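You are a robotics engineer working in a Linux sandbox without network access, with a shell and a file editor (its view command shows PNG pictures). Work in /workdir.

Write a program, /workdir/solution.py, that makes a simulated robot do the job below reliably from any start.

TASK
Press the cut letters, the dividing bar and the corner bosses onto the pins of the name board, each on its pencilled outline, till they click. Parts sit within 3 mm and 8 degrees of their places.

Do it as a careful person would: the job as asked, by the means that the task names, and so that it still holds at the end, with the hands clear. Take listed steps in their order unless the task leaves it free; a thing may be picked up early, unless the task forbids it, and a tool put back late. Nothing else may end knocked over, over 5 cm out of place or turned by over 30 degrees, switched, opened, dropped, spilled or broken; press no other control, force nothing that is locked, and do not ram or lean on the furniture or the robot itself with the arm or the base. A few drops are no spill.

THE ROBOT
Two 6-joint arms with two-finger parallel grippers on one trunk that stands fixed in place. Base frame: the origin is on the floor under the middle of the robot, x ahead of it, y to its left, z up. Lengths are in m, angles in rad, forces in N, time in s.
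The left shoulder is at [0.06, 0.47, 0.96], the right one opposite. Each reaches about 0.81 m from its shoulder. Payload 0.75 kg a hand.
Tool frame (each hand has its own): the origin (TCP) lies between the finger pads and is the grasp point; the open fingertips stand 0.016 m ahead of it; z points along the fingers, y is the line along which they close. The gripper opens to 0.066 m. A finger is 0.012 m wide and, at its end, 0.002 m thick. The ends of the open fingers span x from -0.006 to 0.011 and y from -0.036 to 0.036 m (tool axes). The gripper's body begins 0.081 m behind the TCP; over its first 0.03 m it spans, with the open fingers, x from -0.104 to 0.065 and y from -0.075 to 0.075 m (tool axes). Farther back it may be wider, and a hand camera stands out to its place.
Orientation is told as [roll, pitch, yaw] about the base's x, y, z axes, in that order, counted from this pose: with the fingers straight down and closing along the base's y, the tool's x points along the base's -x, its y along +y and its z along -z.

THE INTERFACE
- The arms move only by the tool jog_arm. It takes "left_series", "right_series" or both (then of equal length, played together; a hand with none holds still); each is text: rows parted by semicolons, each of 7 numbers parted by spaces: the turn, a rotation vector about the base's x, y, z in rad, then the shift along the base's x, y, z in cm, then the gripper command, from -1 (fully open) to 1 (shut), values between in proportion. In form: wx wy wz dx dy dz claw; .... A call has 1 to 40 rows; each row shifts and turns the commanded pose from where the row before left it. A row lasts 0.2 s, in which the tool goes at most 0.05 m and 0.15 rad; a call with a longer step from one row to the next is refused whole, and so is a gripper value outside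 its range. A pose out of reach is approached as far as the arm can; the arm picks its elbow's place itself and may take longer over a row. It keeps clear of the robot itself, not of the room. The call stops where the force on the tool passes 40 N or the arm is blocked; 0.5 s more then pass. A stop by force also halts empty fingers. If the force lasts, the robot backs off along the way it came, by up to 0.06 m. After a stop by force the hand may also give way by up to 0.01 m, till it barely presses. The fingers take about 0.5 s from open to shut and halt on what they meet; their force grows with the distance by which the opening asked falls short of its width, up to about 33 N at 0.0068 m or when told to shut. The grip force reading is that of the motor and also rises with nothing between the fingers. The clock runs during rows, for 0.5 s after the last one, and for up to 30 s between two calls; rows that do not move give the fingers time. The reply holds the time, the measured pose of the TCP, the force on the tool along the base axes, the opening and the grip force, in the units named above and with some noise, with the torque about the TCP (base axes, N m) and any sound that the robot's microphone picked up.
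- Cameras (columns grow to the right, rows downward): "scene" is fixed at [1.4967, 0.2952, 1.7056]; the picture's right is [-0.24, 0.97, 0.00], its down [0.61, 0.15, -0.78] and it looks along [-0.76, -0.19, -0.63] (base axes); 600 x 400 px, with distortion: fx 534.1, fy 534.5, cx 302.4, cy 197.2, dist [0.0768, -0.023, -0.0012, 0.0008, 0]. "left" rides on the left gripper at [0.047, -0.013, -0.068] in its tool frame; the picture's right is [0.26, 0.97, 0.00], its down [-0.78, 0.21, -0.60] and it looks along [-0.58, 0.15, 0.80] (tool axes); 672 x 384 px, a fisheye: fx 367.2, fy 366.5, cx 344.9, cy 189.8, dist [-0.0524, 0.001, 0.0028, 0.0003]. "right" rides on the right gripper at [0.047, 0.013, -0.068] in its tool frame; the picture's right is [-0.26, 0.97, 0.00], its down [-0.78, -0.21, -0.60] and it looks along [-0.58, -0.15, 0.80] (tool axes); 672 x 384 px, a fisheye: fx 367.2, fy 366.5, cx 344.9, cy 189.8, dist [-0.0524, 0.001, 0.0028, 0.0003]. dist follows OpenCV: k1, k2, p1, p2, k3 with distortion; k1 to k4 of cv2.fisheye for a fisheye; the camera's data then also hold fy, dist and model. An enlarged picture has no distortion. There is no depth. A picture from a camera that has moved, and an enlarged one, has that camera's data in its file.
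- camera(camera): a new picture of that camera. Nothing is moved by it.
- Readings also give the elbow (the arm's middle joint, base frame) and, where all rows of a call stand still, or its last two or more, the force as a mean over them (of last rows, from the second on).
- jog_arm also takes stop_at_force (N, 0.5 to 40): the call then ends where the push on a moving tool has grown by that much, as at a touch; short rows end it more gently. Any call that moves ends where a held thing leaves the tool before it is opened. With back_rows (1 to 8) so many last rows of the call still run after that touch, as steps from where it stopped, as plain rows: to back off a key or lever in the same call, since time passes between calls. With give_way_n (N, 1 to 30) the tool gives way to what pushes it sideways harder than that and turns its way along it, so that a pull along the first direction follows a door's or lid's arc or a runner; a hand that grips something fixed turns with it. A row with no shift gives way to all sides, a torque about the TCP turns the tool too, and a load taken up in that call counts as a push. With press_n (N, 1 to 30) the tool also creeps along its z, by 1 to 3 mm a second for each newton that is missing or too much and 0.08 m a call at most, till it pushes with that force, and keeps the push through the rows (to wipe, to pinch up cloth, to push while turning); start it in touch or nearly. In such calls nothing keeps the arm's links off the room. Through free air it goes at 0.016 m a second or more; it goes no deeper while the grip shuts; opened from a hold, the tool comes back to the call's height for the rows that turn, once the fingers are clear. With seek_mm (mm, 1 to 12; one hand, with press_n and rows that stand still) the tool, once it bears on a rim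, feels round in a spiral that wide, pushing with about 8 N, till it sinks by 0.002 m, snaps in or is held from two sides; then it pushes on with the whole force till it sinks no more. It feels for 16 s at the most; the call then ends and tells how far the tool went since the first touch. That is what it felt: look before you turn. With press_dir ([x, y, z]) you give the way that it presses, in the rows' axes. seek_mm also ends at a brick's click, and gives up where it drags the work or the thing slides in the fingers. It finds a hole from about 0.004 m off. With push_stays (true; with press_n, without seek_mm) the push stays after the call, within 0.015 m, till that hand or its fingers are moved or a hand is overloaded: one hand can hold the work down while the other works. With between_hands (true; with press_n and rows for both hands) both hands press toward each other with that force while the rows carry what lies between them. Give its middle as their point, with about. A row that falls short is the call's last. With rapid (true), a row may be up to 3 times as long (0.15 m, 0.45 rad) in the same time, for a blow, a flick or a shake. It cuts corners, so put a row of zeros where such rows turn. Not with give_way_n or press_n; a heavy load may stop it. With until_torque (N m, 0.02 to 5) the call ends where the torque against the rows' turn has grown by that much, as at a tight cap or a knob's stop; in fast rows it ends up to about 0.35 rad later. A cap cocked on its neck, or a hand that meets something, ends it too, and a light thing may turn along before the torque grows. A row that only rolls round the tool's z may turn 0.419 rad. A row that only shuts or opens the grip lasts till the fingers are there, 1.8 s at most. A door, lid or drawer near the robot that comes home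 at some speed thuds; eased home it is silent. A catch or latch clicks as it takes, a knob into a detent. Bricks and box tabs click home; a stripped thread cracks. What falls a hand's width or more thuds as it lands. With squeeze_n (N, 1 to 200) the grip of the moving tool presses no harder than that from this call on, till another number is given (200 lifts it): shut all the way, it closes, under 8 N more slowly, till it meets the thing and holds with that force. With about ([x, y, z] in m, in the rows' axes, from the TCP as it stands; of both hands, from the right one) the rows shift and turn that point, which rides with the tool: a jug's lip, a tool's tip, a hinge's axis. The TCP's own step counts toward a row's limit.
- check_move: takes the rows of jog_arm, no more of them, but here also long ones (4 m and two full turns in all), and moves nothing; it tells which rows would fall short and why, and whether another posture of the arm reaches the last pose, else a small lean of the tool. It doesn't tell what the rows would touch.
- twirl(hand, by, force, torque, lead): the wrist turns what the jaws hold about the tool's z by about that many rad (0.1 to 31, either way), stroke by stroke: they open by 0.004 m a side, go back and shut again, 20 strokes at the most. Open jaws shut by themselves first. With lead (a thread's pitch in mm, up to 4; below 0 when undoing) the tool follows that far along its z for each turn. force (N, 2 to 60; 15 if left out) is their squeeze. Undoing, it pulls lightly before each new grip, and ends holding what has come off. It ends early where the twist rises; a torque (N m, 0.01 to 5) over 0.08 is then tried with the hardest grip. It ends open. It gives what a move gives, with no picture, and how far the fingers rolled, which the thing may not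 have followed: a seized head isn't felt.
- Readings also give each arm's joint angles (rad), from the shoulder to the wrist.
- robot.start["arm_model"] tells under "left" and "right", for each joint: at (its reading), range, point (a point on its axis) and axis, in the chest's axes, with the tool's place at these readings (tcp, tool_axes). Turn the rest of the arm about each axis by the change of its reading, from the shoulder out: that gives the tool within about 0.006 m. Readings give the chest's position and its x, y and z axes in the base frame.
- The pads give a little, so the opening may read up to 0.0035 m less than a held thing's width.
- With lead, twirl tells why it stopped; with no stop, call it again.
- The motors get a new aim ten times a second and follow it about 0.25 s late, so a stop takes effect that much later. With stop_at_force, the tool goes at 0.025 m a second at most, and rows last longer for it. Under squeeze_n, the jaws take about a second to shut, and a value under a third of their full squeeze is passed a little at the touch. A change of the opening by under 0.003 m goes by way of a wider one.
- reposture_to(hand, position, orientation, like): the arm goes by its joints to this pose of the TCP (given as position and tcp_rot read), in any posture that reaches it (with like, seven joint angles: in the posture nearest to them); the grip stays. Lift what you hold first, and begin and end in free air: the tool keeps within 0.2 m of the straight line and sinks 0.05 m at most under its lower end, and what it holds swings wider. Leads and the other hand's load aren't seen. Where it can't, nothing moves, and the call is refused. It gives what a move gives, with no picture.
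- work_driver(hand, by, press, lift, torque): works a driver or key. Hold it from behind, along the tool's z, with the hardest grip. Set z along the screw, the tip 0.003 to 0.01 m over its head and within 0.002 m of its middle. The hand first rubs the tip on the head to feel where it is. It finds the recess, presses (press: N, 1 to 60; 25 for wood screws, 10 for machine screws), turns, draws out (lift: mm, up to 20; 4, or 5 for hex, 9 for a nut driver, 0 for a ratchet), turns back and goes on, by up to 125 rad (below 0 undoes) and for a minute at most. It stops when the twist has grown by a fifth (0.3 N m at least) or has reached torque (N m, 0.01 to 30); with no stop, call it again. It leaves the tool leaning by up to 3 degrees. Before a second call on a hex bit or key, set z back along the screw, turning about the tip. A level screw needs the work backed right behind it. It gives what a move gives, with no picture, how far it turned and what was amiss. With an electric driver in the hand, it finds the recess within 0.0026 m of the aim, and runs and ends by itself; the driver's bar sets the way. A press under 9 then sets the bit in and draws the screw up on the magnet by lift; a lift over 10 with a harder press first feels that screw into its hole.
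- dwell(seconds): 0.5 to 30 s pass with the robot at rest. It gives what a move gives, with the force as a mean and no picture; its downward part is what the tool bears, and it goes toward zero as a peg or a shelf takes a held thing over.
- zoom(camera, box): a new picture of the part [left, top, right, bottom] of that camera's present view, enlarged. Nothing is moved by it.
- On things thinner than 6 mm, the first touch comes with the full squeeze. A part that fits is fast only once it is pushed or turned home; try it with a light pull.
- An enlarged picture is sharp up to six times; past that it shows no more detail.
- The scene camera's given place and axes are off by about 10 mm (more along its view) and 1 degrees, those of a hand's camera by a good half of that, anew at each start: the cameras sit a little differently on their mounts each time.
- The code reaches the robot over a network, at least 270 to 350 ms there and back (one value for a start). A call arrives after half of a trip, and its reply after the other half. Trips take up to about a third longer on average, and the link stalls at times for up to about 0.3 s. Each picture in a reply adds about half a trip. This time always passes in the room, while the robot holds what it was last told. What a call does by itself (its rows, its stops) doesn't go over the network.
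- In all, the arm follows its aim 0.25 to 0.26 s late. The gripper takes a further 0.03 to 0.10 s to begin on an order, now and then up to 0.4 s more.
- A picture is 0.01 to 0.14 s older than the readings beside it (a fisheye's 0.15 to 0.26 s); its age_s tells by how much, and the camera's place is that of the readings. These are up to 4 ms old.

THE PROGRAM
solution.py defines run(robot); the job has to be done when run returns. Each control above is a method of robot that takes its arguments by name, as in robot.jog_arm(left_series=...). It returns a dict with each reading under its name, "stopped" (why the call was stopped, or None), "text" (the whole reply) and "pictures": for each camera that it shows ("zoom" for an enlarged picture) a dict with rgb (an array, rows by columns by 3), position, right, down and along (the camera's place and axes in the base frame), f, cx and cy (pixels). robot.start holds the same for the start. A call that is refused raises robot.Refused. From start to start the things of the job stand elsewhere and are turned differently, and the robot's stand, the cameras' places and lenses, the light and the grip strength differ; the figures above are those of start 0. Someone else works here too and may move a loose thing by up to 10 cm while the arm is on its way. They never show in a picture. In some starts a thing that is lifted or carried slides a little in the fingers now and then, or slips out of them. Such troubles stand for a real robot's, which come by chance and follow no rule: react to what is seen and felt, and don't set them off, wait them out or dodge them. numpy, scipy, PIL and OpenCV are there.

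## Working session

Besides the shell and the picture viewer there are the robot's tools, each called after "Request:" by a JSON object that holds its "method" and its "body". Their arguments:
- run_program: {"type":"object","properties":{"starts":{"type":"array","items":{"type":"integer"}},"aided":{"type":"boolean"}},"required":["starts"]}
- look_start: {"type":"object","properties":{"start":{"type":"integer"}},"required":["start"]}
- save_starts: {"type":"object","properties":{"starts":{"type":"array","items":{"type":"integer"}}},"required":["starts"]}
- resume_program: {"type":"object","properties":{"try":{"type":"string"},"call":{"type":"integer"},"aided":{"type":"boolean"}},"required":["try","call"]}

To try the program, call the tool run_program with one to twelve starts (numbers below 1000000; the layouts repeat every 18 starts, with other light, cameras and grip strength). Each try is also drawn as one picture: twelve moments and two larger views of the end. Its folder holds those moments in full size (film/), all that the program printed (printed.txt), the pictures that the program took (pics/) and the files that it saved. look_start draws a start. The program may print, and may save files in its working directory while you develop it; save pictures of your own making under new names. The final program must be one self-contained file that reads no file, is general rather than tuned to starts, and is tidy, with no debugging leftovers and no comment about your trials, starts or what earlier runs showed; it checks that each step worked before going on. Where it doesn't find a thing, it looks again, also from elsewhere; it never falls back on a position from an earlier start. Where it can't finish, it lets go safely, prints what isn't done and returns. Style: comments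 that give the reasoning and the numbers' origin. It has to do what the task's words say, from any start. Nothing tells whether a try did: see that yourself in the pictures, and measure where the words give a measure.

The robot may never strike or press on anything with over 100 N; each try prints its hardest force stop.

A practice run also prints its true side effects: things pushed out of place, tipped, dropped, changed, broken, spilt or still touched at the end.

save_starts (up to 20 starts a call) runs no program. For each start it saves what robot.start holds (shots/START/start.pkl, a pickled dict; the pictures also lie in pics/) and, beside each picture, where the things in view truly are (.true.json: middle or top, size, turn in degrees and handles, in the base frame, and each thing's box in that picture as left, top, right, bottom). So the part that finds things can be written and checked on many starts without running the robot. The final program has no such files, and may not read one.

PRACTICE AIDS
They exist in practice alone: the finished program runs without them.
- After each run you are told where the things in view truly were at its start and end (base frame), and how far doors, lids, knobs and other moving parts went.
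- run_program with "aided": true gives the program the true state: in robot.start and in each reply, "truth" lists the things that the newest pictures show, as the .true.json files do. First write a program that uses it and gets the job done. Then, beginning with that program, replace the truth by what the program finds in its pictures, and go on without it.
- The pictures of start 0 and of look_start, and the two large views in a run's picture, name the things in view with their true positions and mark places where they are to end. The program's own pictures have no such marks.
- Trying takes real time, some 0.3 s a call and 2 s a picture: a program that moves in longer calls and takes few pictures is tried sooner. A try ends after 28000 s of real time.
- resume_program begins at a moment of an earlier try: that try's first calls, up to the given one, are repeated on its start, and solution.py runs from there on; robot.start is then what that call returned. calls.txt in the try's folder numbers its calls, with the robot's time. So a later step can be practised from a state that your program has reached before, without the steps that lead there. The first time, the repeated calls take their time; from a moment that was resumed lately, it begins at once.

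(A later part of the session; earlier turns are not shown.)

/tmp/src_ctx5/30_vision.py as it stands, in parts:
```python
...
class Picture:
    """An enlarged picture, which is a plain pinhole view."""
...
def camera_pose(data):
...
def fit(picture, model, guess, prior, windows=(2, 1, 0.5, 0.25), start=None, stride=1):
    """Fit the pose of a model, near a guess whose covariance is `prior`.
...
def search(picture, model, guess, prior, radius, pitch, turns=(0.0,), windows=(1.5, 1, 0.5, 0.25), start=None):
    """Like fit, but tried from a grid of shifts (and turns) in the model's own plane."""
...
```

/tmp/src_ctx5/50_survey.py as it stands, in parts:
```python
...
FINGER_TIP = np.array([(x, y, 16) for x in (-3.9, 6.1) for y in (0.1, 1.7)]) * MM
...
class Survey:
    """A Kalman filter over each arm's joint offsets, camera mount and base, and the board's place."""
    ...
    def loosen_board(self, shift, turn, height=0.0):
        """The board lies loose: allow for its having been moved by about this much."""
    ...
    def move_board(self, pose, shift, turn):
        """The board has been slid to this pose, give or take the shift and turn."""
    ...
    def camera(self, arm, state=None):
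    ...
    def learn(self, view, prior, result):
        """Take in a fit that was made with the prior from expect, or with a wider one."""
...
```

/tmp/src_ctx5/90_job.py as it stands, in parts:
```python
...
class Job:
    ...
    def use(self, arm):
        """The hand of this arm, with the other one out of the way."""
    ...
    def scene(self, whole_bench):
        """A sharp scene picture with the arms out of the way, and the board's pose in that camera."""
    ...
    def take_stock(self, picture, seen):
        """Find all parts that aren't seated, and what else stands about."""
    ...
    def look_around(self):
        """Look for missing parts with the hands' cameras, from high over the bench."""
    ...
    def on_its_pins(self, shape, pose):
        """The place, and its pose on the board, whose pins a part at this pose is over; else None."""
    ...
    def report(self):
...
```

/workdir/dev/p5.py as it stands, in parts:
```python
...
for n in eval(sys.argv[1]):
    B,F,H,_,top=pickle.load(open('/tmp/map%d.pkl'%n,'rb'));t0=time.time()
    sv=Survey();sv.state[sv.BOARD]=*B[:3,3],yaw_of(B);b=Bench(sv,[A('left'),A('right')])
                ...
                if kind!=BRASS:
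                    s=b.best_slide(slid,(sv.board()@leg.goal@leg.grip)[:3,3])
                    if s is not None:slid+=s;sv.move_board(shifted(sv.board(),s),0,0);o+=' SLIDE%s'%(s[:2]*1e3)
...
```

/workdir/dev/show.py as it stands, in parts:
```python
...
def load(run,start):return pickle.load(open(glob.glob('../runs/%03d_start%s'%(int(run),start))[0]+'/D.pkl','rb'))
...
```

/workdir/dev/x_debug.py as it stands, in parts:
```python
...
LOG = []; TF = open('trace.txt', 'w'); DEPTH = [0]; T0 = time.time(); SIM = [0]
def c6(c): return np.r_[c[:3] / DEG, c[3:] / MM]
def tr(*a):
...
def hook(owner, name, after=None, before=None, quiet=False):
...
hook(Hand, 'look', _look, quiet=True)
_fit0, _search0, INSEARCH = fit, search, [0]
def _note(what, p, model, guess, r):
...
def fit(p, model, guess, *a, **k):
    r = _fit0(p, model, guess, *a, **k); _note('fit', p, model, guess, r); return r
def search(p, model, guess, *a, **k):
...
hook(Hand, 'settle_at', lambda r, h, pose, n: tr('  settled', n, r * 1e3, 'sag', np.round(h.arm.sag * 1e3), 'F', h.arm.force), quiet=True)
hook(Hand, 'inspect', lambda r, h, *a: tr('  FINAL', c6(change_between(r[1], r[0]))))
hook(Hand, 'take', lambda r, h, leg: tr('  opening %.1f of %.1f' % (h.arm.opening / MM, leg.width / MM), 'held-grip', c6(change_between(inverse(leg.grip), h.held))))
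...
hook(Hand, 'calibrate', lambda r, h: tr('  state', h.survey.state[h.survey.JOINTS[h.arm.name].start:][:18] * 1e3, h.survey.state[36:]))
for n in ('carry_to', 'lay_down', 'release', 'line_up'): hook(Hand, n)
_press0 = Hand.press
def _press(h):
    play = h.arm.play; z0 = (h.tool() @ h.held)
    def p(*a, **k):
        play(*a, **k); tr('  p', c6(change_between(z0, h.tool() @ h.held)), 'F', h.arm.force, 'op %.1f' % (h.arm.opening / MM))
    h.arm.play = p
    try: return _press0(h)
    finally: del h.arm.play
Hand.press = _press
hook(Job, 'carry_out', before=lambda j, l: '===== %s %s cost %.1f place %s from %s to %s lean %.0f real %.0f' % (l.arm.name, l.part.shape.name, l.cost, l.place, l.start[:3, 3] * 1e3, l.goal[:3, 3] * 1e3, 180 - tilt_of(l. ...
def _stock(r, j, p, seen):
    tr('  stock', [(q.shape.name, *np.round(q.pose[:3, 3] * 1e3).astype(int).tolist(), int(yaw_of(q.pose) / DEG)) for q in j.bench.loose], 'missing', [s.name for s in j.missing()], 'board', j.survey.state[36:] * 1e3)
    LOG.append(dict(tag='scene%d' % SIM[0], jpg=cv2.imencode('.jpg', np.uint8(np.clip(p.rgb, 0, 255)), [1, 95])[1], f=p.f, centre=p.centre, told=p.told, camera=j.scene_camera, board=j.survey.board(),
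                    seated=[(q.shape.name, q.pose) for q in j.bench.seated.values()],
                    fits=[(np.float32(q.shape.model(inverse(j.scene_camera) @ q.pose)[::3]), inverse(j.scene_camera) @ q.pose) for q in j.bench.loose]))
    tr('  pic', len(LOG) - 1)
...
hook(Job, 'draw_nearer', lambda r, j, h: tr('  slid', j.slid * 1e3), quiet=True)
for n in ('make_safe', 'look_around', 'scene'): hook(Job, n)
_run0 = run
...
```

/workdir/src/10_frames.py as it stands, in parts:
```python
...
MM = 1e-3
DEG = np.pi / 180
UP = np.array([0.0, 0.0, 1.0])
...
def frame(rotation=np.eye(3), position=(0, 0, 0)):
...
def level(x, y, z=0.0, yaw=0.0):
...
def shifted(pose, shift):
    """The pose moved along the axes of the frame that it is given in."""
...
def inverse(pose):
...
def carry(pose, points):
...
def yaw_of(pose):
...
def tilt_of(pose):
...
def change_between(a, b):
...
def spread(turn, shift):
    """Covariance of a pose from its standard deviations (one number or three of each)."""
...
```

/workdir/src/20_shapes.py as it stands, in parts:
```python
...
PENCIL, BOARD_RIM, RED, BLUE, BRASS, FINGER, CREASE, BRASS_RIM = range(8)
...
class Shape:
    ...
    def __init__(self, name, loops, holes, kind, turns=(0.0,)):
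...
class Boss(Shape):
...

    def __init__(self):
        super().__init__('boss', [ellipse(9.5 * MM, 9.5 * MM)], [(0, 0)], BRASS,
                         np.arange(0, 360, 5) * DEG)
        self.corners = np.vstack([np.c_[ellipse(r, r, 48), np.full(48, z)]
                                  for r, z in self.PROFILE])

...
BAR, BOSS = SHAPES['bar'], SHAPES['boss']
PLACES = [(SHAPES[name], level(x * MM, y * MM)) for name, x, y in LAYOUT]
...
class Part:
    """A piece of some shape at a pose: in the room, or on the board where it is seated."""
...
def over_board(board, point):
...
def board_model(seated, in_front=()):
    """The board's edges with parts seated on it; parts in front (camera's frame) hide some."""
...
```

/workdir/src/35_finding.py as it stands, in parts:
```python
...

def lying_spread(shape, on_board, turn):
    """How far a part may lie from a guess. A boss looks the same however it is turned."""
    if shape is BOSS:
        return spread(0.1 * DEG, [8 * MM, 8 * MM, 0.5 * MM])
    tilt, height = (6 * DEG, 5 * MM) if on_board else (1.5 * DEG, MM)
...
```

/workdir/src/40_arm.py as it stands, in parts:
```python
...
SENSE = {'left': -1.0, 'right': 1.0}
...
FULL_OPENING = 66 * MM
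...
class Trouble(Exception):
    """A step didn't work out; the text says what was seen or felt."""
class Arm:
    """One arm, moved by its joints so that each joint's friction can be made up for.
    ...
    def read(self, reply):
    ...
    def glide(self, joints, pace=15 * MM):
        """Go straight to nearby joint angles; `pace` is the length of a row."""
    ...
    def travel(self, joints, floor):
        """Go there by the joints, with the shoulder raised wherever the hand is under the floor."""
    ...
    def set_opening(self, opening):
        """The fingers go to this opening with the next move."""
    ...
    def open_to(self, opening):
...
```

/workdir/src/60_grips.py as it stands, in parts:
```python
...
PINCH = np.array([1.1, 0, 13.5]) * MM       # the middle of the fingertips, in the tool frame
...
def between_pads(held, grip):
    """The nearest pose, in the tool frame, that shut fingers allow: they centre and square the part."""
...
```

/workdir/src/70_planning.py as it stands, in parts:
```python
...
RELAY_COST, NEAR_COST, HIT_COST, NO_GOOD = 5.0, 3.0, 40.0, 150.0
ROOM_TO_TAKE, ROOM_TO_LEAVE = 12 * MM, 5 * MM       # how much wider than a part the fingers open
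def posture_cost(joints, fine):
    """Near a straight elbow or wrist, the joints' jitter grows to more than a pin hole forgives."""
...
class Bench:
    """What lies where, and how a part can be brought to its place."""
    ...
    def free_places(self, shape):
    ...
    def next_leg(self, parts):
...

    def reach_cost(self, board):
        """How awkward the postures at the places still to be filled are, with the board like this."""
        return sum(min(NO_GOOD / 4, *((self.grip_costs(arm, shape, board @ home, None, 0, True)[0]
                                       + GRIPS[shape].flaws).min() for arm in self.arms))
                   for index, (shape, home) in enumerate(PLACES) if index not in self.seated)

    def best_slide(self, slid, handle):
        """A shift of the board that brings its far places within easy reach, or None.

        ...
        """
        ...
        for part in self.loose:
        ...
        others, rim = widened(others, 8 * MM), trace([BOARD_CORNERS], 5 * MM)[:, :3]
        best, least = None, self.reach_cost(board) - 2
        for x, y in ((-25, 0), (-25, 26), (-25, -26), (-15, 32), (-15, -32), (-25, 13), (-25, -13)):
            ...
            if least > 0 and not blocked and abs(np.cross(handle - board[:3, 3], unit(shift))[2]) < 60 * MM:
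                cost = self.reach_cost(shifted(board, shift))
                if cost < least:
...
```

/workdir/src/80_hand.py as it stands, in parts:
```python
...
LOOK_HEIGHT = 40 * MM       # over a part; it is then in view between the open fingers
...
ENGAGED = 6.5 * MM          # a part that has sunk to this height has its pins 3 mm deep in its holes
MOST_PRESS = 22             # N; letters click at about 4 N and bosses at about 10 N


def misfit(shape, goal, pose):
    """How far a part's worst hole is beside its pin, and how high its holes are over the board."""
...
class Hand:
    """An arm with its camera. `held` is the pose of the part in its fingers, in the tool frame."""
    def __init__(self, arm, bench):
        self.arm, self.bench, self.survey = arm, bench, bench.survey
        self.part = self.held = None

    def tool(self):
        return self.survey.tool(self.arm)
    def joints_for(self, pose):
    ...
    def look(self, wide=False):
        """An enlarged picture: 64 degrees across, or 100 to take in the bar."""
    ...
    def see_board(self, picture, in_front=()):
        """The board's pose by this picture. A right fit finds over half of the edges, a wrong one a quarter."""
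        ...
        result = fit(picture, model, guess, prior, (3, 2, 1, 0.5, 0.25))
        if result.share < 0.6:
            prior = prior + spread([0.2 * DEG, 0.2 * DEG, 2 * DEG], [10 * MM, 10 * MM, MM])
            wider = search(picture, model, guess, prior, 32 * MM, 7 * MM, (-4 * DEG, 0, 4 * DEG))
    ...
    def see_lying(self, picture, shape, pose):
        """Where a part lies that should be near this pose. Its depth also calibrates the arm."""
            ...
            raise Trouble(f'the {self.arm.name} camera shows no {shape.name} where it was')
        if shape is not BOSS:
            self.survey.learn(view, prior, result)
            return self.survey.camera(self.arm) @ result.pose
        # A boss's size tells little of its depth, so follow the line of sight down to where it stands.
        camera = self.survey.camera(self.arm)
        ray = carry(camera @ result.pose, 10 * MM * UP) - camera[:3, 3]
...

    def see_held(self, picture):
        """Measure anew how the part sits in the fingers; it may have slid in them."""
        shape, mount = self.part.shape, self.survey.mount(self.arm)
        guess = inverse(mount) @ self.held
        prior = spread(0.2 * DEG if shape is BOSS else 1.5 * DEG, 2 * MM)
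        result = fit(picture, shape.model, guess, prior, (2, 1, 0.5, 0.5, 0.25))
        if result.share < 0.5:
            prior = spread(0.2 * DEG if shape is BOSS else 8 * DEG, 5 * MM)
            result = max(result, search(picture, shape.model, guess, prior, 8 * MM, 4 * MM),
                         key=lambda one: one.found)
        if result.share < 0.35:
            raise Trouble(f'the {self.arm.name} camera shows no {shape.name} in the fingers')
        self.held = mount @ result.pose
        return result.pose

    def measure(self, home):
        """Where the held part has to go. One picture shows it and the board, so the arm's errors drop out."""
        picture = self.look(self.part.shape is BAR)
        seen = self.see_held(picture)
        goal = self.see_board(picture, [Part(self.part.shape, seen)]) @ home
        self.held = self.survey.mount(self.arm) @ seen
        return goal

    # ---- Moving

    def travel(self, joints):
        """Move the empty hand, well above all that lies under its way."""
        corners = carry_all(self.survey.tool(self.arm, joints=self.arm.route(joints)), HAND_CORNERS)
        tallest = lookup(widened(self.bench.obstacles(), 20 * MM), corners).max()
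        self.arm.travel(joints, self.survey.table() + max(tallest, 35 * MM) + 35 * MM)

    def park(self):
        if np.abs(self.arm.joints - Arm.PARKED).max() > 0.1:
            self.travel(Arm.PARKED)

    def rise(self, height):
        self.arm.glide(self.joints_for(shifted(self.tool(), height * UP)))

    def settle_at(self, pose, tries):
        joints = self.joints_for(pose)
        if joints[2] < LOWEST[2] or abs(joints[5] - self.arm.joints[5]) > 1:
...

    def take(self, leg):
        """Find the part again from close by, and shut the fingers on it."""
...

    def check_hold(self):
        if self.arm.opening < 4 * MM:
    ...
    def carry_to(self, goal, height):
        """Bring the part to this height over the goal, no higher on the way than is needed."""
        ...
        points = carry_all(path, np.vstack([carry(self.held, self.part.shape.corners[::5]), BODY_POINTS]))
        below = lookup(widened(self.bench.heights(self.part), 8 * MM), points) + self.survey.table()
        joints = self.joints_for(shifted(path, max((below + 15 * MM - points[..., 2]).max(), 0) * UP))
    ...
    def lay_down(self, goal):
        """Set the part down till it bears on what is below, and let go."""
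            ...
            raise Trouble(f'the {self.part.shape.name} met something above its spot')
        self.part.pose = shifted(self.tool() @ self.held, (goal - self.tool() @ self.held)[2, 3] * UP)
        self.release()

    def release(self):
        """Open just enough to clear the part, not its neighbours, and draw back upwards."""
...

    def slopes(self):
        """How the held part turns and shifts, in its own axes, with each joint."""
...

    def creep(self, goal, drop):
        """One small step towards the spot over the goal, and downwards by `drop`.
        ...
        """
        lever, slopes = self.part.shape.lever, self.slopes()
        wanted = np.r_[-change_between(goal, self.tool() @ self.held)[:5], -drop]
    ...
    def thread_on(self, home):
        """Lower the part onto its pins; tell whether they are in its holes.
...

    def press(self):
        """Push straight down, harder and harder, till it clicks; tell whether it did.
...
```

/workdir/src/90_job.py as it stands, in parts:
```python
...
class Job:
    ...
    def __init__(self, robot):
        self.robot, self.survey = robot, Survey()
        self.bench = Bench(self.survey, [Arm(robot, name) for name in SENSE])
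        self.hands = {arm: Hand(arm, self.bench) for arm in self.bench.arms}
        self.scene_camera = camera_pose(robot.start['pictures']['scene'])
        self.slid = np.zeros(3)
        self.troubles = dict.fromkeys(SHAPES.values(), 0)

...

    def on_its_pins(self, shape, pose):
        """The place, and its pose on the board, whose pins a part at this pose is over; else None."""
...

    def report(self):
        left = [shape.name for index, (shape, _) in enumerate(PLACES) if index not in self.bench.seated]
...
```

```bash
cd /workdir && cat > dev/ed.py <<'EOF'
def sub(path, old, new, count=1):
    s=open(path).read()
    assert s.count(old)>=1, (path, old[:60])
    assert count!=1 or s.count(old)==1, (path, 'multi', old[:60])
    open(path,'w').write(s.replace(old,new))
def between(path, a, b, new):
    s=open(path).read()
    assert s.count(a)==1,(path,a,s.count(a))
    i=s.index(a); j=s.index(b,i) if b else len(s)
    open(path,'w').write(s[:i]+new+s[j:])
F,S,V,M,N,A,U,G,P,H,J=['/workdir/src/'+n for n in '10_frames.py 20_shapes.py.in 30_vision.py 33_map.py 35_finding.py 40_arm.py 50_survey.py 60_grips.py 70_planning.py 80_hand.py 90_job.py'.split()]
EOF
cd dev && python3 - <<'EOF'
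from ed import *
between(N,'def lying_spread(',None,'''def part_spread(shape, turn, shift):
    """Like spread; but pictures hardly show a boss's turn or the bar's roll, so these are kept."""
    return spread(np.where({BOSS: (0, 0, 0), BAR: (0, 1, 1)}.get(shape, 1), turn, 0.15 * DEG), shift)


def lying_spread(shape, on_board, turn):
    """How far a part may lie from a guess. On the board it may have come to rest on pins."""
    tilt, height = (6 * DEG, 5 * MM) if on_board else (1.5 * DEG, MM)
    return part_spread(shape, [tilt, tilt, turn], [8 * MM, 8 * MM, 0.5 * MM if shape is BOSS else height])


''')
sub(U,'''    def __init__(self):
        # The hand lies''','''    def __init__(self, scene_camera):
        self.scene_camera = scene_camera
        # The hand lies''')
sub(H,"        self.part = self.held = None\n\n    def tool","        self.part = self.held = self.grip = None\n\n    def tool")
sub(H,"        if result.share < 0.6:\n            prior = prior +","        if result.share < 0.5:\n            prior = prior +")
between(H,'''        if shape is not BOSS:
            self.survey.learn(view, prior, result)''','''        # A boss's size''','''        if shape is not BOSS:
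            self.survey.learn(view, prior, result)
            found = self.survey.camera(self.arm) @ result.pose
            return found if tilt_of(found) > 2.5 * DEG else level(*found[:3, 3], yaw_of(found))
''')
between(H,'    def see_held(','    # ---- Moving','''    def see_held(self, picture):
        """Measure anew how the part sits in the fingers; it may have slid in them."""
        shape, mount = self.part.shape, self.survey.mount(self.arm)
        guess = inverse(mount) @ (self.held if shape.kind == RED else between_pads(self.held, self.grip))
        result = fit(picture, shape.model, guess, part_spread(shape, 1.5 * DEG, 2 * MM), (2, 1, 0.5, 0.5, 0.25))
        if result.share < 0.5:
            wider = search(picture, shape.model, guess, part_spread(shape, 8 * DEG, 5 * MM), 8 * MM, 4 * MM)
            result = max(result, wider, key=lambda one: one.found)
        if result.share < 0.35:
            raise Trouble(f'the {self.arm.name} camera shows no {shape.name} in the fingers')
        self.held = mount @ result.pose
        return result

    def see_bar(self, pose, cov):
        """Refine the bar's pose in the board's frame with the scene camera, which sees it from the side.

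        The hand's camera shows how the bar lies sideways, but not its ends, and its height only roughly.
        """
        board = inverse(self.survey.scene_camera) @ self.survey.board()
        x, y, depth = (board @ pose)[:3, 3]
        reply = enlarge(self.arm.robot, 'scene', (x / depth, y / depth), 130 * MM / depth)
        picture = Picture(reply['pictures']['zoom'])
        model = board_model(list(self.bench.seated.values()), [Part(BAR, board @ pose)])
        board = fit(picture, model, board, spread(0.2 * DEG, 3 * MM), (3, 2, 1, 0.5))
        # The first fit's errors are about four times what its covariance says.
        prior = np.linalg.inv(np.linalg.inv(16 * cov) + np.linalg.inv(part_spread(BAR, 1.0, 1.0)))
        guess = board.pose @ pose
        bar = max((fit(picture, BAR.model, guess, prior, (3, 2, 1, 0.5, 0.5), guess @ level(x * MM, 0))
                   for x in (0, -8, 8, -16, 16)), key=lambda one: one.found)
        return inverse(board.pose) @ bar.pose if min(board.share, bar.share) > 0.3 else pose

    def relate(self, picture, shape, result):
        """The poses of the board and of a part fitted in the same picture, so the arm's errors drop out."""
        board = self.see_board(picture, [Part(shape, result.pose)])
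        pose = self.survey.camera(self.arm) @ result.pose
        return board, board @ self.see_bar(inverse(board) @ pose, result.cov) if shape is BAR else pose

    def measure(self, home):
        """Measure how the part is held, and tell where it has to go."""
        picture = self.look()
        board, pose = self.relate(picture, self.part.shape, self.see_held(picture))
        self.held = inverse(self.tool()) @ pose
        return board @ home

''')
between(H,'    def park(','    def rise(','''    def park(self):
        for _ in range(3):
            if np.abs(self.arm.joints - Arm.PARKED).max() > 0.1:
                with contextlib.suppress(Trouble):
                    self.travel(Arm.PARKED)

''')
between(H,'    def take(self, leg):','    def check_hold(','''    def approach(self, leg):
        """Go over the part and find it again from close by."""
        shape = leg.part.shape
        self.arm.set_opening(FULL_OPENING)
        self.travel(self.joints_for(shifted(leg.start @ leg.grip, LOOK_HEIGHT * UP)))
        leg.part.pose = leg.start = self.see_lying(self.look(shape is BAR), shape, leg.start)

    def take(self, leg):
        shape, arm = leg.part.shape, self.arm
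        arm.set_opening(leg.width + ROOM_TO_TAKE)
        self.settle_at(shifted(leg.start @ leg.grip, 17 * MM * UP), 3)
        short = self.settle_at(leg.start @ leg.grip, 4)
        if short[2] < -3 * MM or np.linalg.norm(short[:2]) > 3.5 * MM:
            raise Trouble(f'the fingers did not get down beside the {shape.name}')
        arm.open_to(0)
        if not -3.5 * MM < arm.opening - leg.width < 1.5 * MM:      # the pads give a little
            raise Trouble(f'the fingers did not shut to the width of the {shape.name}')
        self.part, self.grip = leg.part, leg.grip
        self.held = between_pads(inverse(self.tool()) @ leg.start, leg.grip)
        self.bench.loose.remove(leg.part)

''')
sub(H,"self.bench.heights(self.part)","self.bench.heights()")
sub(H,'''(goal - self.tool() @ self.held)[2, 3] * UP)
''','''(goal - self.tool() @ self.held)[2, 3] * UP)
        self.bench.loose.append(self.part)
''')
between(H,'    def slopes(','    def creep(','''    def slopes(self, pose):
        """How a frame that rides with the tool turns and shifts, in its own axes, with each joint."""
        near = self.survey.tool(self.arm, joints=self.arm.joints + 1e-5 * np.eye(6)) @ inverse(self.tool())
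        return np.column_stack([change_between(pose, move @ pose) / 1e-5 for move in near])

''')
sub(H,"self.part.shape.lever, self.slopes()","self.part.shape.lever, self.slopes(self.tool() @ self.held)")
between(H,'    def press(self):',None,'''    def press(self, point, most):
        """Push straight down at this point, harder and harder up to `most` N, till it clicks.

        The joints act as springs, so each is given the extra angle that its share of the force needs.
        """
        arm = self.arm
        clicks, aim, per_newton = arm.clicks, arm.aim, -self.slopes(level(*point))[5] / Arm.STIFFNESS
        self.survey.loosen_board(MM, 0.5 * DEG)
        for force in range(2, most + 1, 2):
            arm.play([aim + force * per_newton])
            if arm.clicks > clicks or arm.force[2] > most:
                break
        for share in (0.6, 0.3):
            arm.play([aim + share * force * per_newton])

    def push_on(self, part):
        """Push on top of a part that is on its pins, with the fingertips over each hole in turn."""
        shape, rotation, clicks = part.shape, self.tool()[:3, :3], self.arm.clicks
        spots = carry(part.pose, shape.holes * (0.6 if shape is BAR else 1) + shape.height * UP)
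        self.arm.set_opening(5 * MM)
        for spot in 2 * sorted(spots, key=lambda spot: -spot[2]):
            tool = frame(rotation, spot - rotation @ FINGER_TIP[0])
            if self.arm.clicks == clicks and posture_cost(self.joints_for(tool), False) < NO_GOOD:
                for height in (30 * MM, 14 * MM, 6 * MM):
                    self.settle_at(shifted(tool, height * UP), 2)
                self.arm.glide(self.joints_for(shifted(tool, -MM * UP)), 3 * MM)
                self.press(spot, MOST_PUSH)
                self.rise(30 * MM)

    def inspect(self, part, home):
        """Look at a part that lies near its place, and tell its misfit."""
        shape = part.shape
        self.arm.open_to(FULL_OPENING)
        picture = self.look()
        result = fit(picture, shape.model, inverse(self.survey.camera(self.arm)) @ part.pose,
                     part_spread(shape, 2 * DEG, 3 * MM), (3, 2, 1, 0.5, 0.25))
        if result.share < 0.35:
            raise Trouble(f'the {self.arm.name} camera shows no {shape.name} on its outline')
        board, part.pose = self.relate(picture, shape, result)
        return misfit(shape, board @ home, part.pose)


''')
sub(H,"MOST_PRESS = 22             # N; letters click at about 4 N and bosses at about 10 N\n",
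"MOST_PRESS = 20             # N; letters click at about 4 N and bosses at 10 N; more slides in the fingers\nMOST_PUSH = 32              # N, with the fingertips; the robot stops at 40 N\n")

sub(P,'''    def reach_cost(self, board):
        """How awkward the postures at the places still to be filled are, with the board like this."""''','''    def reach_cost(self, board, places):
        """How awkward the postures at these places are, with the board like this."""''')
sub(P,"for index, (shape, home) in enumerate(PLACES) if index not in self.seated)","for shape, home in places)")
sub(P,"def best_slide(self, slid, handle):","def best_slide(self, places, slid, handle):")
sub(P,"brings its far places within","brings these places within")
sub(P,"self.reach_cost(board) - 2","self.reach_cost(board, places) - 2")
sub(P,"self.reach_cost(shifted(board, shift))","self.reach_cost(shifted(board, shift), places)")

s=open(J).read().replace('self.scene_camera','self.survey.scene_camera');open(J,'w').write(s)
between(J,"        self.robot, self.survey = robot, Survey()","        self.troubles =",'''        self.robot, self.survey = robot, Survey(camera_pose(robot.start['pictures']['scene']))
        self.bench = Bench(self.survey, [Arm(robot, name) for name in SENSE])
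        self.hands = {arm: Hand(arm, self.bench) for arm in self.bench.arms}
        self.slid = np.zeros(3)         # how far the board has been drawn nearer
        self.clicked = set()            # the places at which a click was heard
''')
between(J,'    def on_its_pins(','    def report(','''    @contextlib.contextmanager
    def listening(self, hand, place):
        """A click that comes meanwhile is that of this place."""
        clicks = hand.arm.clicks
        try:
            yield
        finally:
            if hand.arm.clicks > clicks:
                self.clicked.add(place)
                hand.part = None        # it is fast now and must not be lifted again

    def place_under(self, part):
        """The free place that a part lies at or close to, and that place's pose on the board; else None."""
        for place, turn in itertools.product(self.bench.free_places(part.shape), part.shape.turns):
            home = PLACES[place][1] @ level(0, 0, 0, turn)
            if misfit(part.shape, self.survey.board() @ home, part.pose)[0] < 6 * MM:
                return place, home
        return None

    def confirm(self, hand, part, place, home):
        """Tell whether a part that lies at this place is on its pins, and if so see it pressed home."""
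        beside, heights = hand.inspect(part, home)
        if place not in self.clicked:
            if beside > 2 * MM or heights.max() > ENGAGED + MM:
                return False
            with self.listening(hand, place):
                hand.push_on(part)
            beside, heights = hand.inspect(part, home)
        # A click may have gone unheard: after the full push, one that lies flat on the board counts too.
        if beside > 3 * MM or heights.mean() > (3.5 if place in self.clicked else 1) * MM:
            raise Trouble(f'the {part.shape.name} lies {beside / MM:.1f} mm beside its pins and '
                          f'{heights.mean() / MM:.1f} mm high')
        self.bench.loose = [other for other in self.bench.loose if other is not part]
        self.bench.seated[place] = Part(part.shape, home)
        self.troubles[part.shape] = 0
        return True

    def seat(self, hand, part, place, home):
        """Thread the held part onto its pins and press it home."""
        hand.carry_to(self.survey.board() @ home, 24 * MM)
        clicks = hand.arm.clicks
        with self.listening(hand, place):
            for _ in range(2):
                if hand.thread_on(home) or hand.arm.clicks > clicks:
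                    break
                hand.rise(14 * MM)
            else:
                raise Trouble(f'the {part.shape.name} did not go onto its pins')
            if hand.arm.clicks == clicks:
                hand.press((hand.tool() @ hand.grip_point())[:3, 3], MOST_PRESS)
        if place in self.clicked and part.shape is not BOSS:
            self.draw_nearer(hand)
        hand.release()
        part.pose = self.survey.board() @ home
        if not self.confirm(hand, part, place, home):
            raise Trouble(f'the {part.shape.name} is not on its pins')

    def draw_nearer(self, hand):
        """Where far places are barely in reach, slide the board by the part that has just clicked."""
        start, places = hand.tool(), [place for index, place in enumerate(PLACES) if index not in self.clicked]
        shift = self.bench.best_slide(places, self.slid, start[:3, 3])
        if shift is not None:
            hand.arm.glide(hand.joints_for(shifted(start, shift - MM * UP)), 3 * MM)
            shift = (hand.tool() - start)[:3, 3] * (1, 1, 0)
            self.slid += shift
            self.survey.move_board(shifted(self.survey.board(), shift), 3 * MM, 2 * DEG)

    def carry_out(self, leg):
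        hand = self.use(leg.arm)
        hand.approach(leg)
        under = self.place_under(leg.part)
        if under and self.confirm(hand, leg.part, *under):
            return
        hand.take(leg)
        if leg.place is not None:
            self.seat(hand, leg.part, leg.place, leg.goal)
            return
        goal = self.survey.board() @ leg.goal
        hand.carry_to(goal, 24 * MM)
        if over_board(self.survey.board(), goal[:3, 3]):
            goal = hand.measure(leg.goal)
        else:
            hand.see_held(hand.look())
        hand.lay_down(goal)

    def attempt(self, leg):
        """Carry out one leg and tell whether that worked; if not, leave the hand empty and clear."""
        try:
            self.carry_out(leg)
            return True
        except Trouble as trouble:
            print(f'Trying again: {trouble}.')
            self.troubles[leg.part.shape] += 1
            self.hands[leg.arm].put_back(leg.start)
            return False

    # ---- All parts

    def finish_kind(self, kind):
        """Seat all parts of one kind. After any trouble, things are found anew and planned anew."""
        for _ in range(80):
            shapes = [shape for shape, count in self.troubles.items()
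                      if shape.kind == kind and count < self.MOST_TROUBLES and self.bench.free_places(shape)]
            if not shapes:
                return
            parts = [part for part in self.bench.loose if part.shape in shapes]
            leg = self.bench.next_leg(parts) if parts else None
            if leg is None or leg.cost > NO_GOOD:
                print('Looking again: a part is missing or out of reach.')
                for shape in shapes:
                    self.troubles[shape] += 2
            elif self.attempt(leg):
                continue
            self.take_stock(*self.scene(True))
            if not parts:
                self.look_around()

''')
sub(J,"hand.press((hand.tool() @ hand.grip_point())[:3, 3], MOST_PRESS)","hand.press(carry(hand.tool(), PINCH), MOST_PRESS)")
sub(H,'''    def release(self):''','''    def put_back(self, spot):
        """After trouble: lay down what is still held where it came from, open the fingers and rise."""
        if self.part and self.arm.opening > 4 * MM:
            try:
                self.carry_to(spot, 24 * MM)
                self.lay_down(spot)
                return
            except Trouble as trouble:
                print(f'Letting go where it is: {trouble}.')
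        with contextlib.suppress(Trouble):
            self.release()

    def release(self):''')
# debug hooks
D='x_debug.py'
sub(D,"hook(Hand, 'inspect', lambda r, h, *a: tr('  FINAL', c6(change_between(r[1], r[0]))))","hook(Hand, 'inspect', lambda r, h, *a: tr('  FINAL beside %.2f' % (r[0] / MM), r[1] / MM))\nhook(Hand, 'see_bar', lambda r, h, p, c: tr('  bar', c6(change_between(np.eye(4), p)), '->', c6(change_between(np.eye(4), r)), truth_bar(h)), quiet=True)\nhook(Hand, 'approach')")
sub(D,"for n in ('carry_to', 'lay_down', 'release', 'line_up')","for n in ('carry_to', 'lay_down', 'release', 'line_up', 'push_on', 'put_back')")
between(D,"def _press(h):","Hand.press = _press",'''def _press(h, *args):
    play = h.arm.play; z0 = level(*args[0]); rel = inverse(h.tool()) @ z0
    def p(*a, **k):
        play(*a, **k); tr('  p', c6(change_between(z0, h.tool() @ rel)), 'F', h.arm.force, 'op %.1f' % (h.arm.opening / MM))
    h.arm.play = p
    try: return _press0(h, *args)
    finally: del h.arm.play
''')
s=open(D).read().replace('j.scene_camera','j.survey.scene_camera').replace("('make_safe', 'look_around', 'scene')","('look_around', 'scene')")
s=s.replace("_fit0, _search0,",'''_enlarge0, LAST = enlarge, {}
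def enlarge(robot, camera, *a):
    r = _enlarge0(robot, camera, *a); LAST[camera] = r; return r
_see_bar0 = Hand.see_bar
def _see_bar(h, pose, cov):
    r = _see_bar0(h, pose, cov); p = Picture(LAST['scene']['pictures']['zoom']); b = inverse(h.survey.scene_camera) @ h.survey.board()
    LOG.append(dict(tag='bar%d' % SIM[0], jpg=cv2.imencode('.jpg', np.uint8(p.rgb), [1, 97, cv2.IMWRITE_JPEG_SAMPLING_FACTOR, 0x111111])[1], f=p.f, centre=p.centre, told=p.told, camera=h.survey.scene_camera, board=h.survey.board(), pose=pose, cov=cov, truth=LAST['scene'].get('truth'),
                    seated=[(q.shape.name, q.pose) for q in h.bench.seated.values()], fits=[(np.float32(f[0](f[1].pose)[::2]), f[1].pose) for f in (RECENT[-6], max(RECENT[-5:], key=lambda f: f[1].found))]))
    tr('  pic', len(LOG) - 1, 'shares %.2f' % RECENT[-6][1].share, [int(f[1].found) for f in RECENT[-5:]], RECENT[-1][1].share.round(2))
    return r
Hand.see_bar = _see_bar
RECENT = []
def truth_bar(h):
    return ''
_fit0, _search0,''')
s=s.replace("    r = _fit0(p, model, guess, *a, **k); _note(","    r = _fit0(p, model, guess, *a, **k); RECENT[:] = RECENT[-6:] + [(model, r)]; _note(")
open(D,'w').write(s)
sub('p5.py',"Survey()","Survey(None)")
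sub('p5.py',"b.best_slide(slid,","b.best_slide([p for i,p in enumerate(PLACES) if i not in b.seated],slid,")
sub('p5.py',"/tmp/map%d","maps/map%d")
EOF
cat > x_bar.py <<'EOF'

_fk = Job.finish_kind
Job.finish_kind = lambda j, kind: None if kind == RED else _fk(j, kind)
EOF
python3 build.py x_debug.py x_bar.py && python3 lint.py; python3 - <<'EOF'
import json,glob
t=json.load(open(glob.glob('/workdir/shots/*/pics/000_scene.true.json')[0]))
print(json.dumps(t)[:300]); print([x for x in (t if isinstance(t,list) else t.get('things',[])) if 'bar' in json.dumps(x)][:1])
EOF
```

```text
undefined set()
unused set()
lines 2092 long [584, 1034, 1423, 1454, 1529, 1554, 1576, 1757, 1760, 1891, 1895, 1936, 1938, 1949, 2014]
{"time_s": 0.0, "things": [{"name": "name board", "centre": [0.424, 0.184, 0.75], "size": [0.32, 0.19, 0.021], "yaw": -93.0, "tilt": 0, "foot_top_z": [0.74, 0.761], "box": [202, 204, 407, 331]}, {"name": "cut letter", "centre": [0.321, -0.117, 0.746], "size": [0.06, 0.036, 0.012], "yaw": 8.0, "tilt"
[{'name': 'dividing bar', 'centre': [0.402, -0.183, 0.746], 'size': [0.19, 0.012, 0.012], 'yaw': 0.0, 'tilt': 0, 'foot_top_z': [0.74, 0.752], 'box': [107, 177, 166, 239]}]
```

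Request:
{"method": "run_program", "body": {"starts": [21,22,24,25,28,31]}}

```text
start 21: the program ran to its end; ended at 585 s after 362 calls; force stops 0; side effects: none; picture: runs/018_start21/film.png
truly, at the start (base frame, m): name board middle [0.424, 0.184, 0.75], turned -93.0 degrees; cut letter middle [0.32, -0.117, 0.746], turned 8.0 degrees; cut letter middle [0.501, 0.459, 0.746], turned 80.0 degrees; cut letter middle [0.431, -0.129, 0.746], turned 20.0 degrees; cut letter middle [0.337, -0.269, 0.746], turned -108.0 degrees; cut letter middle [0.431, -0.032, 0.746], turned -159.0 degrees; cut letter middle [0.337, 0.417, 0.746], turned -26.0 degrees; cut letter middle [0.429, 0.541, 0.746], turned 3.0 degrees; cut letter middle [0.332, 0.544, 0.746], turned 45.0 degrees; dividing bar middle [0.402, -0.183, 0.746], turned 0.0 degrees; corner boss middle [0.319, -0.019, 0.748], turned 8.0 degrees; corner boss middle [0.532, -0.263, 0.748], turned -162.0 degrees; corner boss middle [0.402, 0.417, 0.748], turned 115.0 degrees; corner boss middle [0.497, 0.382, 0.748], turned -149.0 degrees; clip jaw middle [0.57, 0.537, 0.754], turned to -0.0 degrees (shut 0.0, open 40.0); set square middle [0.593, 0.376, 0.741], turned 102.0 degrees
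truly, at the end (base frame, m): name board middle [0.422, 0.184, 0.75], turned -94.0 degrees; cut letter middle [0.32, -0.117, 0.746], turned 8.0 degrees; cut letter middle [0.501, 0.459, 0.746], turned 80.0 degrees; cut letter middle [0.431, -0.129, 0.746], turned 20.0 degrees; cut letter middle [0.337, -0.269, 0.746], turned -108.0 degrees; cut letter middle [0.431, -0.032, 0.746], turned -159.0 degrees; cut letter middle [0.337, 0.417, 0.746], turned -26.0 degrees; cut letter middle [0.429, 0.541, 0.746], turned 3.0 degrees; cut letter middle [0.332, 0.544, 0.746], turned 45.0 degrees; dividing bar middle [0.422, 0.184, 0.758], turned 87.0 degrees; corner boss middle [0.333, 0.043, 0.761], turned 4.0 degrees; corner boss middle [0.493, 0.033, 0.761], turned -67.0 degrees; corner boss middle [0.511, 0.325, 0.761], turned 51.0 degrees; corner boss middle [0.351, 0.335, 0.761], turned -162.0 degrees
truly, parts that move: clip jaw turns from 0 (shut) to 40 (open) degrees: -0 at the start, -0 to -0 on the way, -0 at the end
Not pressed on: aa, na, o, da, ni, la, ya, o.
sim 585 real 604

start 22: the program ran to its end; ended at 646 s after 367 calls; force stops 0; side effects: none; picture: runs/018_start22/film.png
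truly, at the start (base frame, m): name board middle [0.577, 0.097, 0.75], turned -94.0 degrees; cut letter middle [0.607, -0.245, 0.746], turned -113.0 degrees; cut letter middle [0.609, 0.46, 0.746], turned -153.0 degrees; cut letter middle [0.64, -0.139, 0.746], turned -167.0 degrees; cut letter middle [0.48, -0.144, 0.746], turned 61.0 degrees; cut letter middle [0.691, -0.328, 0.746], turned 80.0 degrees; cut letter middle [0.695, 0.336, 0.746], turned 97.0 degrees; cut letter middle [0.609, 0.348, 0.746], turned -78.0 degrees; cut letter middle [0.533, 0.316, 0.746], turned -108.0 degrees; dividing bar middle [0.477, -0.349, 0.746], turned 83.0 degrees; corner boss middle [0.617, -0.316, 0.748], turned 51.0 degrees; corner boss middle [0.548, -0.178, 0.748], turned -97.0 degrees; corner boss middle [0.485, 0.393, 0.748], turned 87.0 degrees; corner boss middle [0.467, 0.355, 0.748], turned -99.0 degrees
truly, at the end (base frame, m): name board middle [0.551, 0.075, 0.75], turned -93.0 degrees; cut letter middle [0.607, -0.245, 0.746], turned -113.0 degrees; cut letter middle [0.609, 0.46, 0.746], turned -153.0 degrees; cut letter middle [0.64, -0.139, 0.746], turned -167.0 degrees; cut letter middle [0.48, -0.144, 0.746], turned 61.0 degrees; cut letter middle [0.691, -0.328, 0.746], turned 80.0 degrees; cut letter middle [0.695, 0.336, 0.746], turned 97.0 degrees; cut letter middle [0.609, 0.348, 0.746], turned -78.0 degrees; cut letter middle [0.533, 0.316, 0.746], turned -108.0 degrees; dividing bar middle [0.551, 0.075, 0.758], turned -93.0 degrees; corner boss middle [0.622, -0.076, 0.761], turned -16.0 degrees; corner boss middle [0.463, -0.066, 0.761], turned -106.0 degrees; corner boss middle [0.64, 0.216, 0.761], turned -131.0 degrees; corner boss middle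 [0.48, 0.225, 0.761], turned -173.0 degrees
truly, parts that move: clip jaw turns from 0 (shut) to 40 (open) degrees: -0 at the start, -0 to -0 on the way, -0 at the end
Trying again: the fingers did not get down beside the boss.
Not pressed on: aa, na, o, da, ni, la, ya, o.
sim 645 real 632

start 24: the program ran to its end; ended at 603 s after 360 calls; force stops 0; side effects: none; picture: runs/018_start24/film.png
truly, at the start (base frame, m): name board middle [0.513, 0.096, 0.75], turned -86.0 degrees; cut letter middle [0.45, -0.121, 0.746], turned -69.0 degrees; cut letter middle [0.693, 0.274, 0.748], turned -173.0 degrees; cut letter middle [0.64, -0.348, 0.746], turned 109.0 degrees; cut letter middle [0.652, -0.114, 0.746], turned -5.0 degrees; cut letter middle [0.422, -0.39, 0.746], turned 19.0 degrees; cut letter middle [0.42, 0.396, 0.746], turned 174.0 degrees; cut letter middle [0.508, 0.331, 0.746], turned 87.0 degrees; cut letter middle [0.537, 0.511, 0.746], turned -62.0 degrees; dividing bar middle [0.515, -0.285, 0.746], turned 0.0 degrees; corner boss middle [0.536, -0.115, 0.748], turned 11.0 degrees; corner boss middle [0.652, -0.187, 0.748], turned -89.0 degrees; corner boss middle [0.691, 0.374, 0.748], turned -154.0 degrees; corner boss middle [0.608, 0.369, 0.748], turned -89.0 degrees
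truly, at the end (base frame, m): name board middle [0.489, 0.097, 0.75], turned -87.0 degrees; cut letter middle [0.45, -0.121, 0.746], turned -69.0 degrees; cut letter middle [0.693, 0.274, 0.748], turned -173.0 degrees; cut letter middle [0.64, -0.348, 0.746], turned 109.0 degrees; cut letter middle [0.652, -0.114, 0.746], turned -5.0 degrees; cut letter middle [0.422, -0.39, 0.746], turned 19.0 degrees; cut letter middle [0.42, 0.396, 0.746], turned 174.0 degrees; cut letter middle [0.508, 0.331, 0.746], turned 87.0 degrees; cut letter middle [0.537, 0.511, 0.746], turned -62.0 degrees; dividing bar middle [0.489, 0.097, 0.758], turned 93.0 degrees; corner boss middle [0.418, -0.053, 0.761], turned 16.0 degrees; corner boss middle [0.577, -0.044, 0.761], turned 2.0 degrees; corner boss middle [0.56, 0.248, 0.761], turned 57.0 degrees; corner boss middle [0.401, 0.238, 0.761], turned -25.0 degrees
truly, parts that move: clip jaw turns from 0 (shut) to 40 (open) degrees: -0 at the start, -0 to -0 on the way, -0 at the end
Not pressed on: aa, na, o, da, ni, la, ya, o.
sim 603 real 617

start 25: the program ran to its end; ended at 641 s after 377 calls; force stops 0; side effects: none; picture: runs/018_start25/film.png
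truly, at the start (base frame, m): name board middle [0.503, 0.079, 0.75], turned 94.0 degrees; cut letter middle [0.478, -0.21, 0.746], turned -84.0 degrees; cut letter middle [0.471, 0.515, 0.746], turned 7.0 degrees; cut letter middle [0.548, -0.216, 0.746], turned -79.0 degrees; cut letter middle [0.55, -0.135, 0.746], turned -86.0 degrees; cut letter middle [0.664, -0.098, 0.746], turned -17.0 degrees; cut letter middle [0.424, 0.372, 0.746], turned -63.0 degrees; cut letter middle [0.525, 0.38, 0.746], turned -169.0 degrees; cut letter middle [0.652, 0.346, 0.746], turned -77.0 degrees; dividing bar middle [0.488, -0.332, 0.746], turned -138.0 degrees; corner boss middle [0.451, -0.129, 0.748], turned -23.0 degrees; corner boss middle [0.627, -0.271, 0.748], turned -103.0 degrees; corner boss middle [0.522, 0.29, 0.748], turned -76.0 degrees; corner boss middle [0.552, 0.46, 0.748], turned 103.0 degrees
truly, at the end (base frame, m): name board middle [0.484, 0.072, 0.75], turned 94.0 degrees; cut letter middle [0.478, -0.21, 0.746], turned -84.0 degrees; cut letter middle [0.471, 0.515, 0.746], turned 7.0 degrees; cut letter middle [0.548, -0.216, 0.746], turned -79.0 degrees; cut letter middle [0.55, -0.135, 0.746], turned -86.0 degrees; cut letter middle [0.664, -0.098, 0.746], turned -17.0 degrees; cut letter middle [0.424, 0.372, 0.746], turned -63.0 degrees; cut letter middle [0.525, 0.38, 0.746], turned -169.0 degrees; cut letter middle [0.652, 0.346, 0.746], turned -77.0 degrees; dividing bar middle [0.484, 0.072, 0.758], turned -86.0 degrees; corner boss middle [0.414, -0.079, 0.761], turned 8.0 degrees; corner boss middle [0.574, -0.068, 0.761], turned 24.0 degrees; corner boss middle [0.554, 0.223, 0.761], turned -28.0 degrees; corner boss middle [0.394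, 0.212, 0.761], turned 117.0 degrees
truly, parts that move: clip jaw turns from 0 (shut) to 40 (open) degrees: -0 at the start, -0 to -0 on the way, -0 at the end
Not pressed on: aa, na, o, da, ni, la, ya, o.
sim 640 real 646

start 28: the program ran to its end; ended at 1274 s after 833 calls; force stops 0; side effects: none; picture: runs/018_start28/film.png
truly, at the start (base frame, m): name board middle [0.451, 0.17, 0.75], turned -93.0 degrees; cut letter middle [0.54, -0.31, 0.746], turned 149.0 degrees; cut letter middle [0.526, 0.56, 0.746], turned -177.0 degrees; cut letter middle [0.47, -0.13, 0.746], turned 79.0 degrees; cut letter middle [0.486, -0.055, 0.746], turned -83.0 degrees; cut letter middle [0.629, 0.035, 0.746], turned 115.0 degrees; cut letter middle [0.624, 0.328, 0.747], turned -142.0 degrees; cut letter middle [0.585, 0.404, 0.746], turned 2.0 degrees; cut letter middle [0.408, 0.426, 0.746], turned -11.0 degrees; dividing bar middle [0.47, -0.239, 0.746], turned -3.0 degrees; corner boss middle [0.569, -0.101, 0.748], turned 59.0 degrees; corner boss middle [0.394, -0.042, 0.748], turned 106.0 degrees; corner boss middle [0.385, 0.512, 0.748], turned -74.0 degrees; corner boss middle [0.458, 0.467, 0.748], turned -114.0 degrees; clip jaw middle [0.62, 0.487, 0.754], turned to -0.0 degrees (shut 0.0, open 40.0); set square middle [0.644, 0.326, 0.741], turned 102.0 degrees
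truly, at the end (base frame, m): name board middle [0.447, 0.177, 0.75], turned -93.0 degrees; cut letter middle [0.54, -0.31, 0.746], turned 149.0 degrees; cut letter middle [0.526, 0.56, 0.746], turned -177.0 degrees; cut letter middle [0.47, -0.13, 0.746], turned 79.0 degrees; cut letter middle [0.486, -0.055, 0.746], turned -83.0 degrees; cut letter middle [0.629, 0.035, 0.746], turned 115.0 degrees; cut letter middle [0.624, 0.328, 0.747], turned -142.0 degrees; cut letter middle [0.585, 0.404, 0.746], turned 2.0 degrees; cut letter middle [0.408, 0.426, 0.746], turned -11.0 degrees; dividing bar middle [0.447, 0.177, 0.758], turned -93.0 degrees; corner boss middle [0.557, -0.059, 0.749], turned -160.0 degrees; corner boss middle [0.358, 0.036, 0.761], turned 88.0 degrees; corner boss middle [0.376, 0.327, 0.761], turned -113.0 degrees; corner boss middle [0.536, 0.317, 0.761], turned -68.0 degrees
truly, parts that move: clip jaw turns from 0 (shut) to 40 (open) degrees: -0 at the start, -0 to -0 on the way, -0 at the end
Trying again: the boss is not on its pins.
Trying again: the left camera shows no boss in the fingers.
Trying again: the left camera shows no boss in the fingers.
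Trying again: the boss did not go onto its pins.
Trying again: the left camera shows no boss where it was.
Trying again: the fingers did not get down beside the boss.
Not pressed on: aa, na, o, da, ni, la, ya, o, boss.
sim 1267 real 1337

start 31: the program ran to its end; ended at 1310 s after 771 calls; force stops 0; side effects: none; picture: runs/018_start31/film.png
truly, at the start (base frame, m): name board middle [0.517, 0.097, 0.75], turned -91.0 degrees; cut letter middle [0.516, -0.403, 0.746], turned 164.0 degrees; cut letter middle [0.501, 0.352, 0.746], turned -84.0 degrees; cut letter middle [0.615, -0.202, 0.746], turned 16.0 degrees; cut letter middle [0.456, -0.131, 0.746], turned -5.0 degrees; cut letter middle [0.543, -0.161, 0.746], turned -110.0 degrees; cut letter middle [0.422, 0.422, 0.746], turned 155.0 degrees; cut letter middle [0.653, 0.334, 0.746], turned 18.0 degrees; cut letter middle [0.432, 0.354, 0.746], turned -35.0 degrees; dividing bar middle [0.557, -0.294, 0.746], turned -3.0 degrees; corner boss middle [0.519, -0.254, 0.748], turned -8.0 degrees; corner boss middle [0.456, -0.197, 0.748], turned -32.0 degrees; corner boss middle [0.485, 0.424, 0.748], turned 112.0 degrees; corner boss middle [0.563, 0.325, 0.748], turned 81.0 degrees; set square middle [0.693, 0.276, 0.741], turned 102.0 degrees; clip jaw middle [0.67, 0.437, 0.754], turned to -0.0 degrees (shut 0.0, open 40.0)
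truly, at the end (base frame, m): name board middle [0.512, 0.091, 0.75], turned -92.0 degrees; cut letter middle [0.516, -0.403, 0.746], turned 164.0 degrees; cut letter middle [0.501, 0.352, 0.746], turned -84.0 degrees; cut letter middle [0.615, -0.202, 0.746], turned 16.0 degrees; cut letter middle [0.456, -0.131, 0.746], turned -5.0 degrees; cut letter middle [0.543, -0.161, 0.746], turned -110.0 degrees; cut letter middle [0.422, 0.422, 0.746], turned 155.0 degrees; cut letter middle [0.653, 0.334, 0.746], turned 18.0 degrees; cut letter middle [0.432, 0.354, 0.746], turned -35.0 degrees; dividing bar middle [0.571, -0.284, 0.746], turned -3.0 degrees; corner boss middle [0.587, -0.058, 0.76], turned 80.0 degrees; corner boss middle [0.428, -0.053, 0.761], turned -98.0 degrees; corner boss middle [0.436, 0.239, 0.761], turned 58.0 degrees; corner boss middle [0.596, 0.234, 0.761], turned 19.0 degrees
truly, parts that move: clip jaw turns from 0 (shut) to 40 (open) degrees: -0 at the start, -0 to -0 on the way, -0 at the end
Trying again: the bar met something above its spot.
Trying again: the bar met something above its spot.
Trying again: the bar met something above its spot.
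Trying again: the bar met something above its spot.
Trying again: the bar met something above its spot.
Trying again: the bar met something above its spot.
Trying again: the boss did not go onto its pins.
Not pressed on: aa, na, o, da, ni, la, ya, o, bar.
sim 1310 real 1319
```

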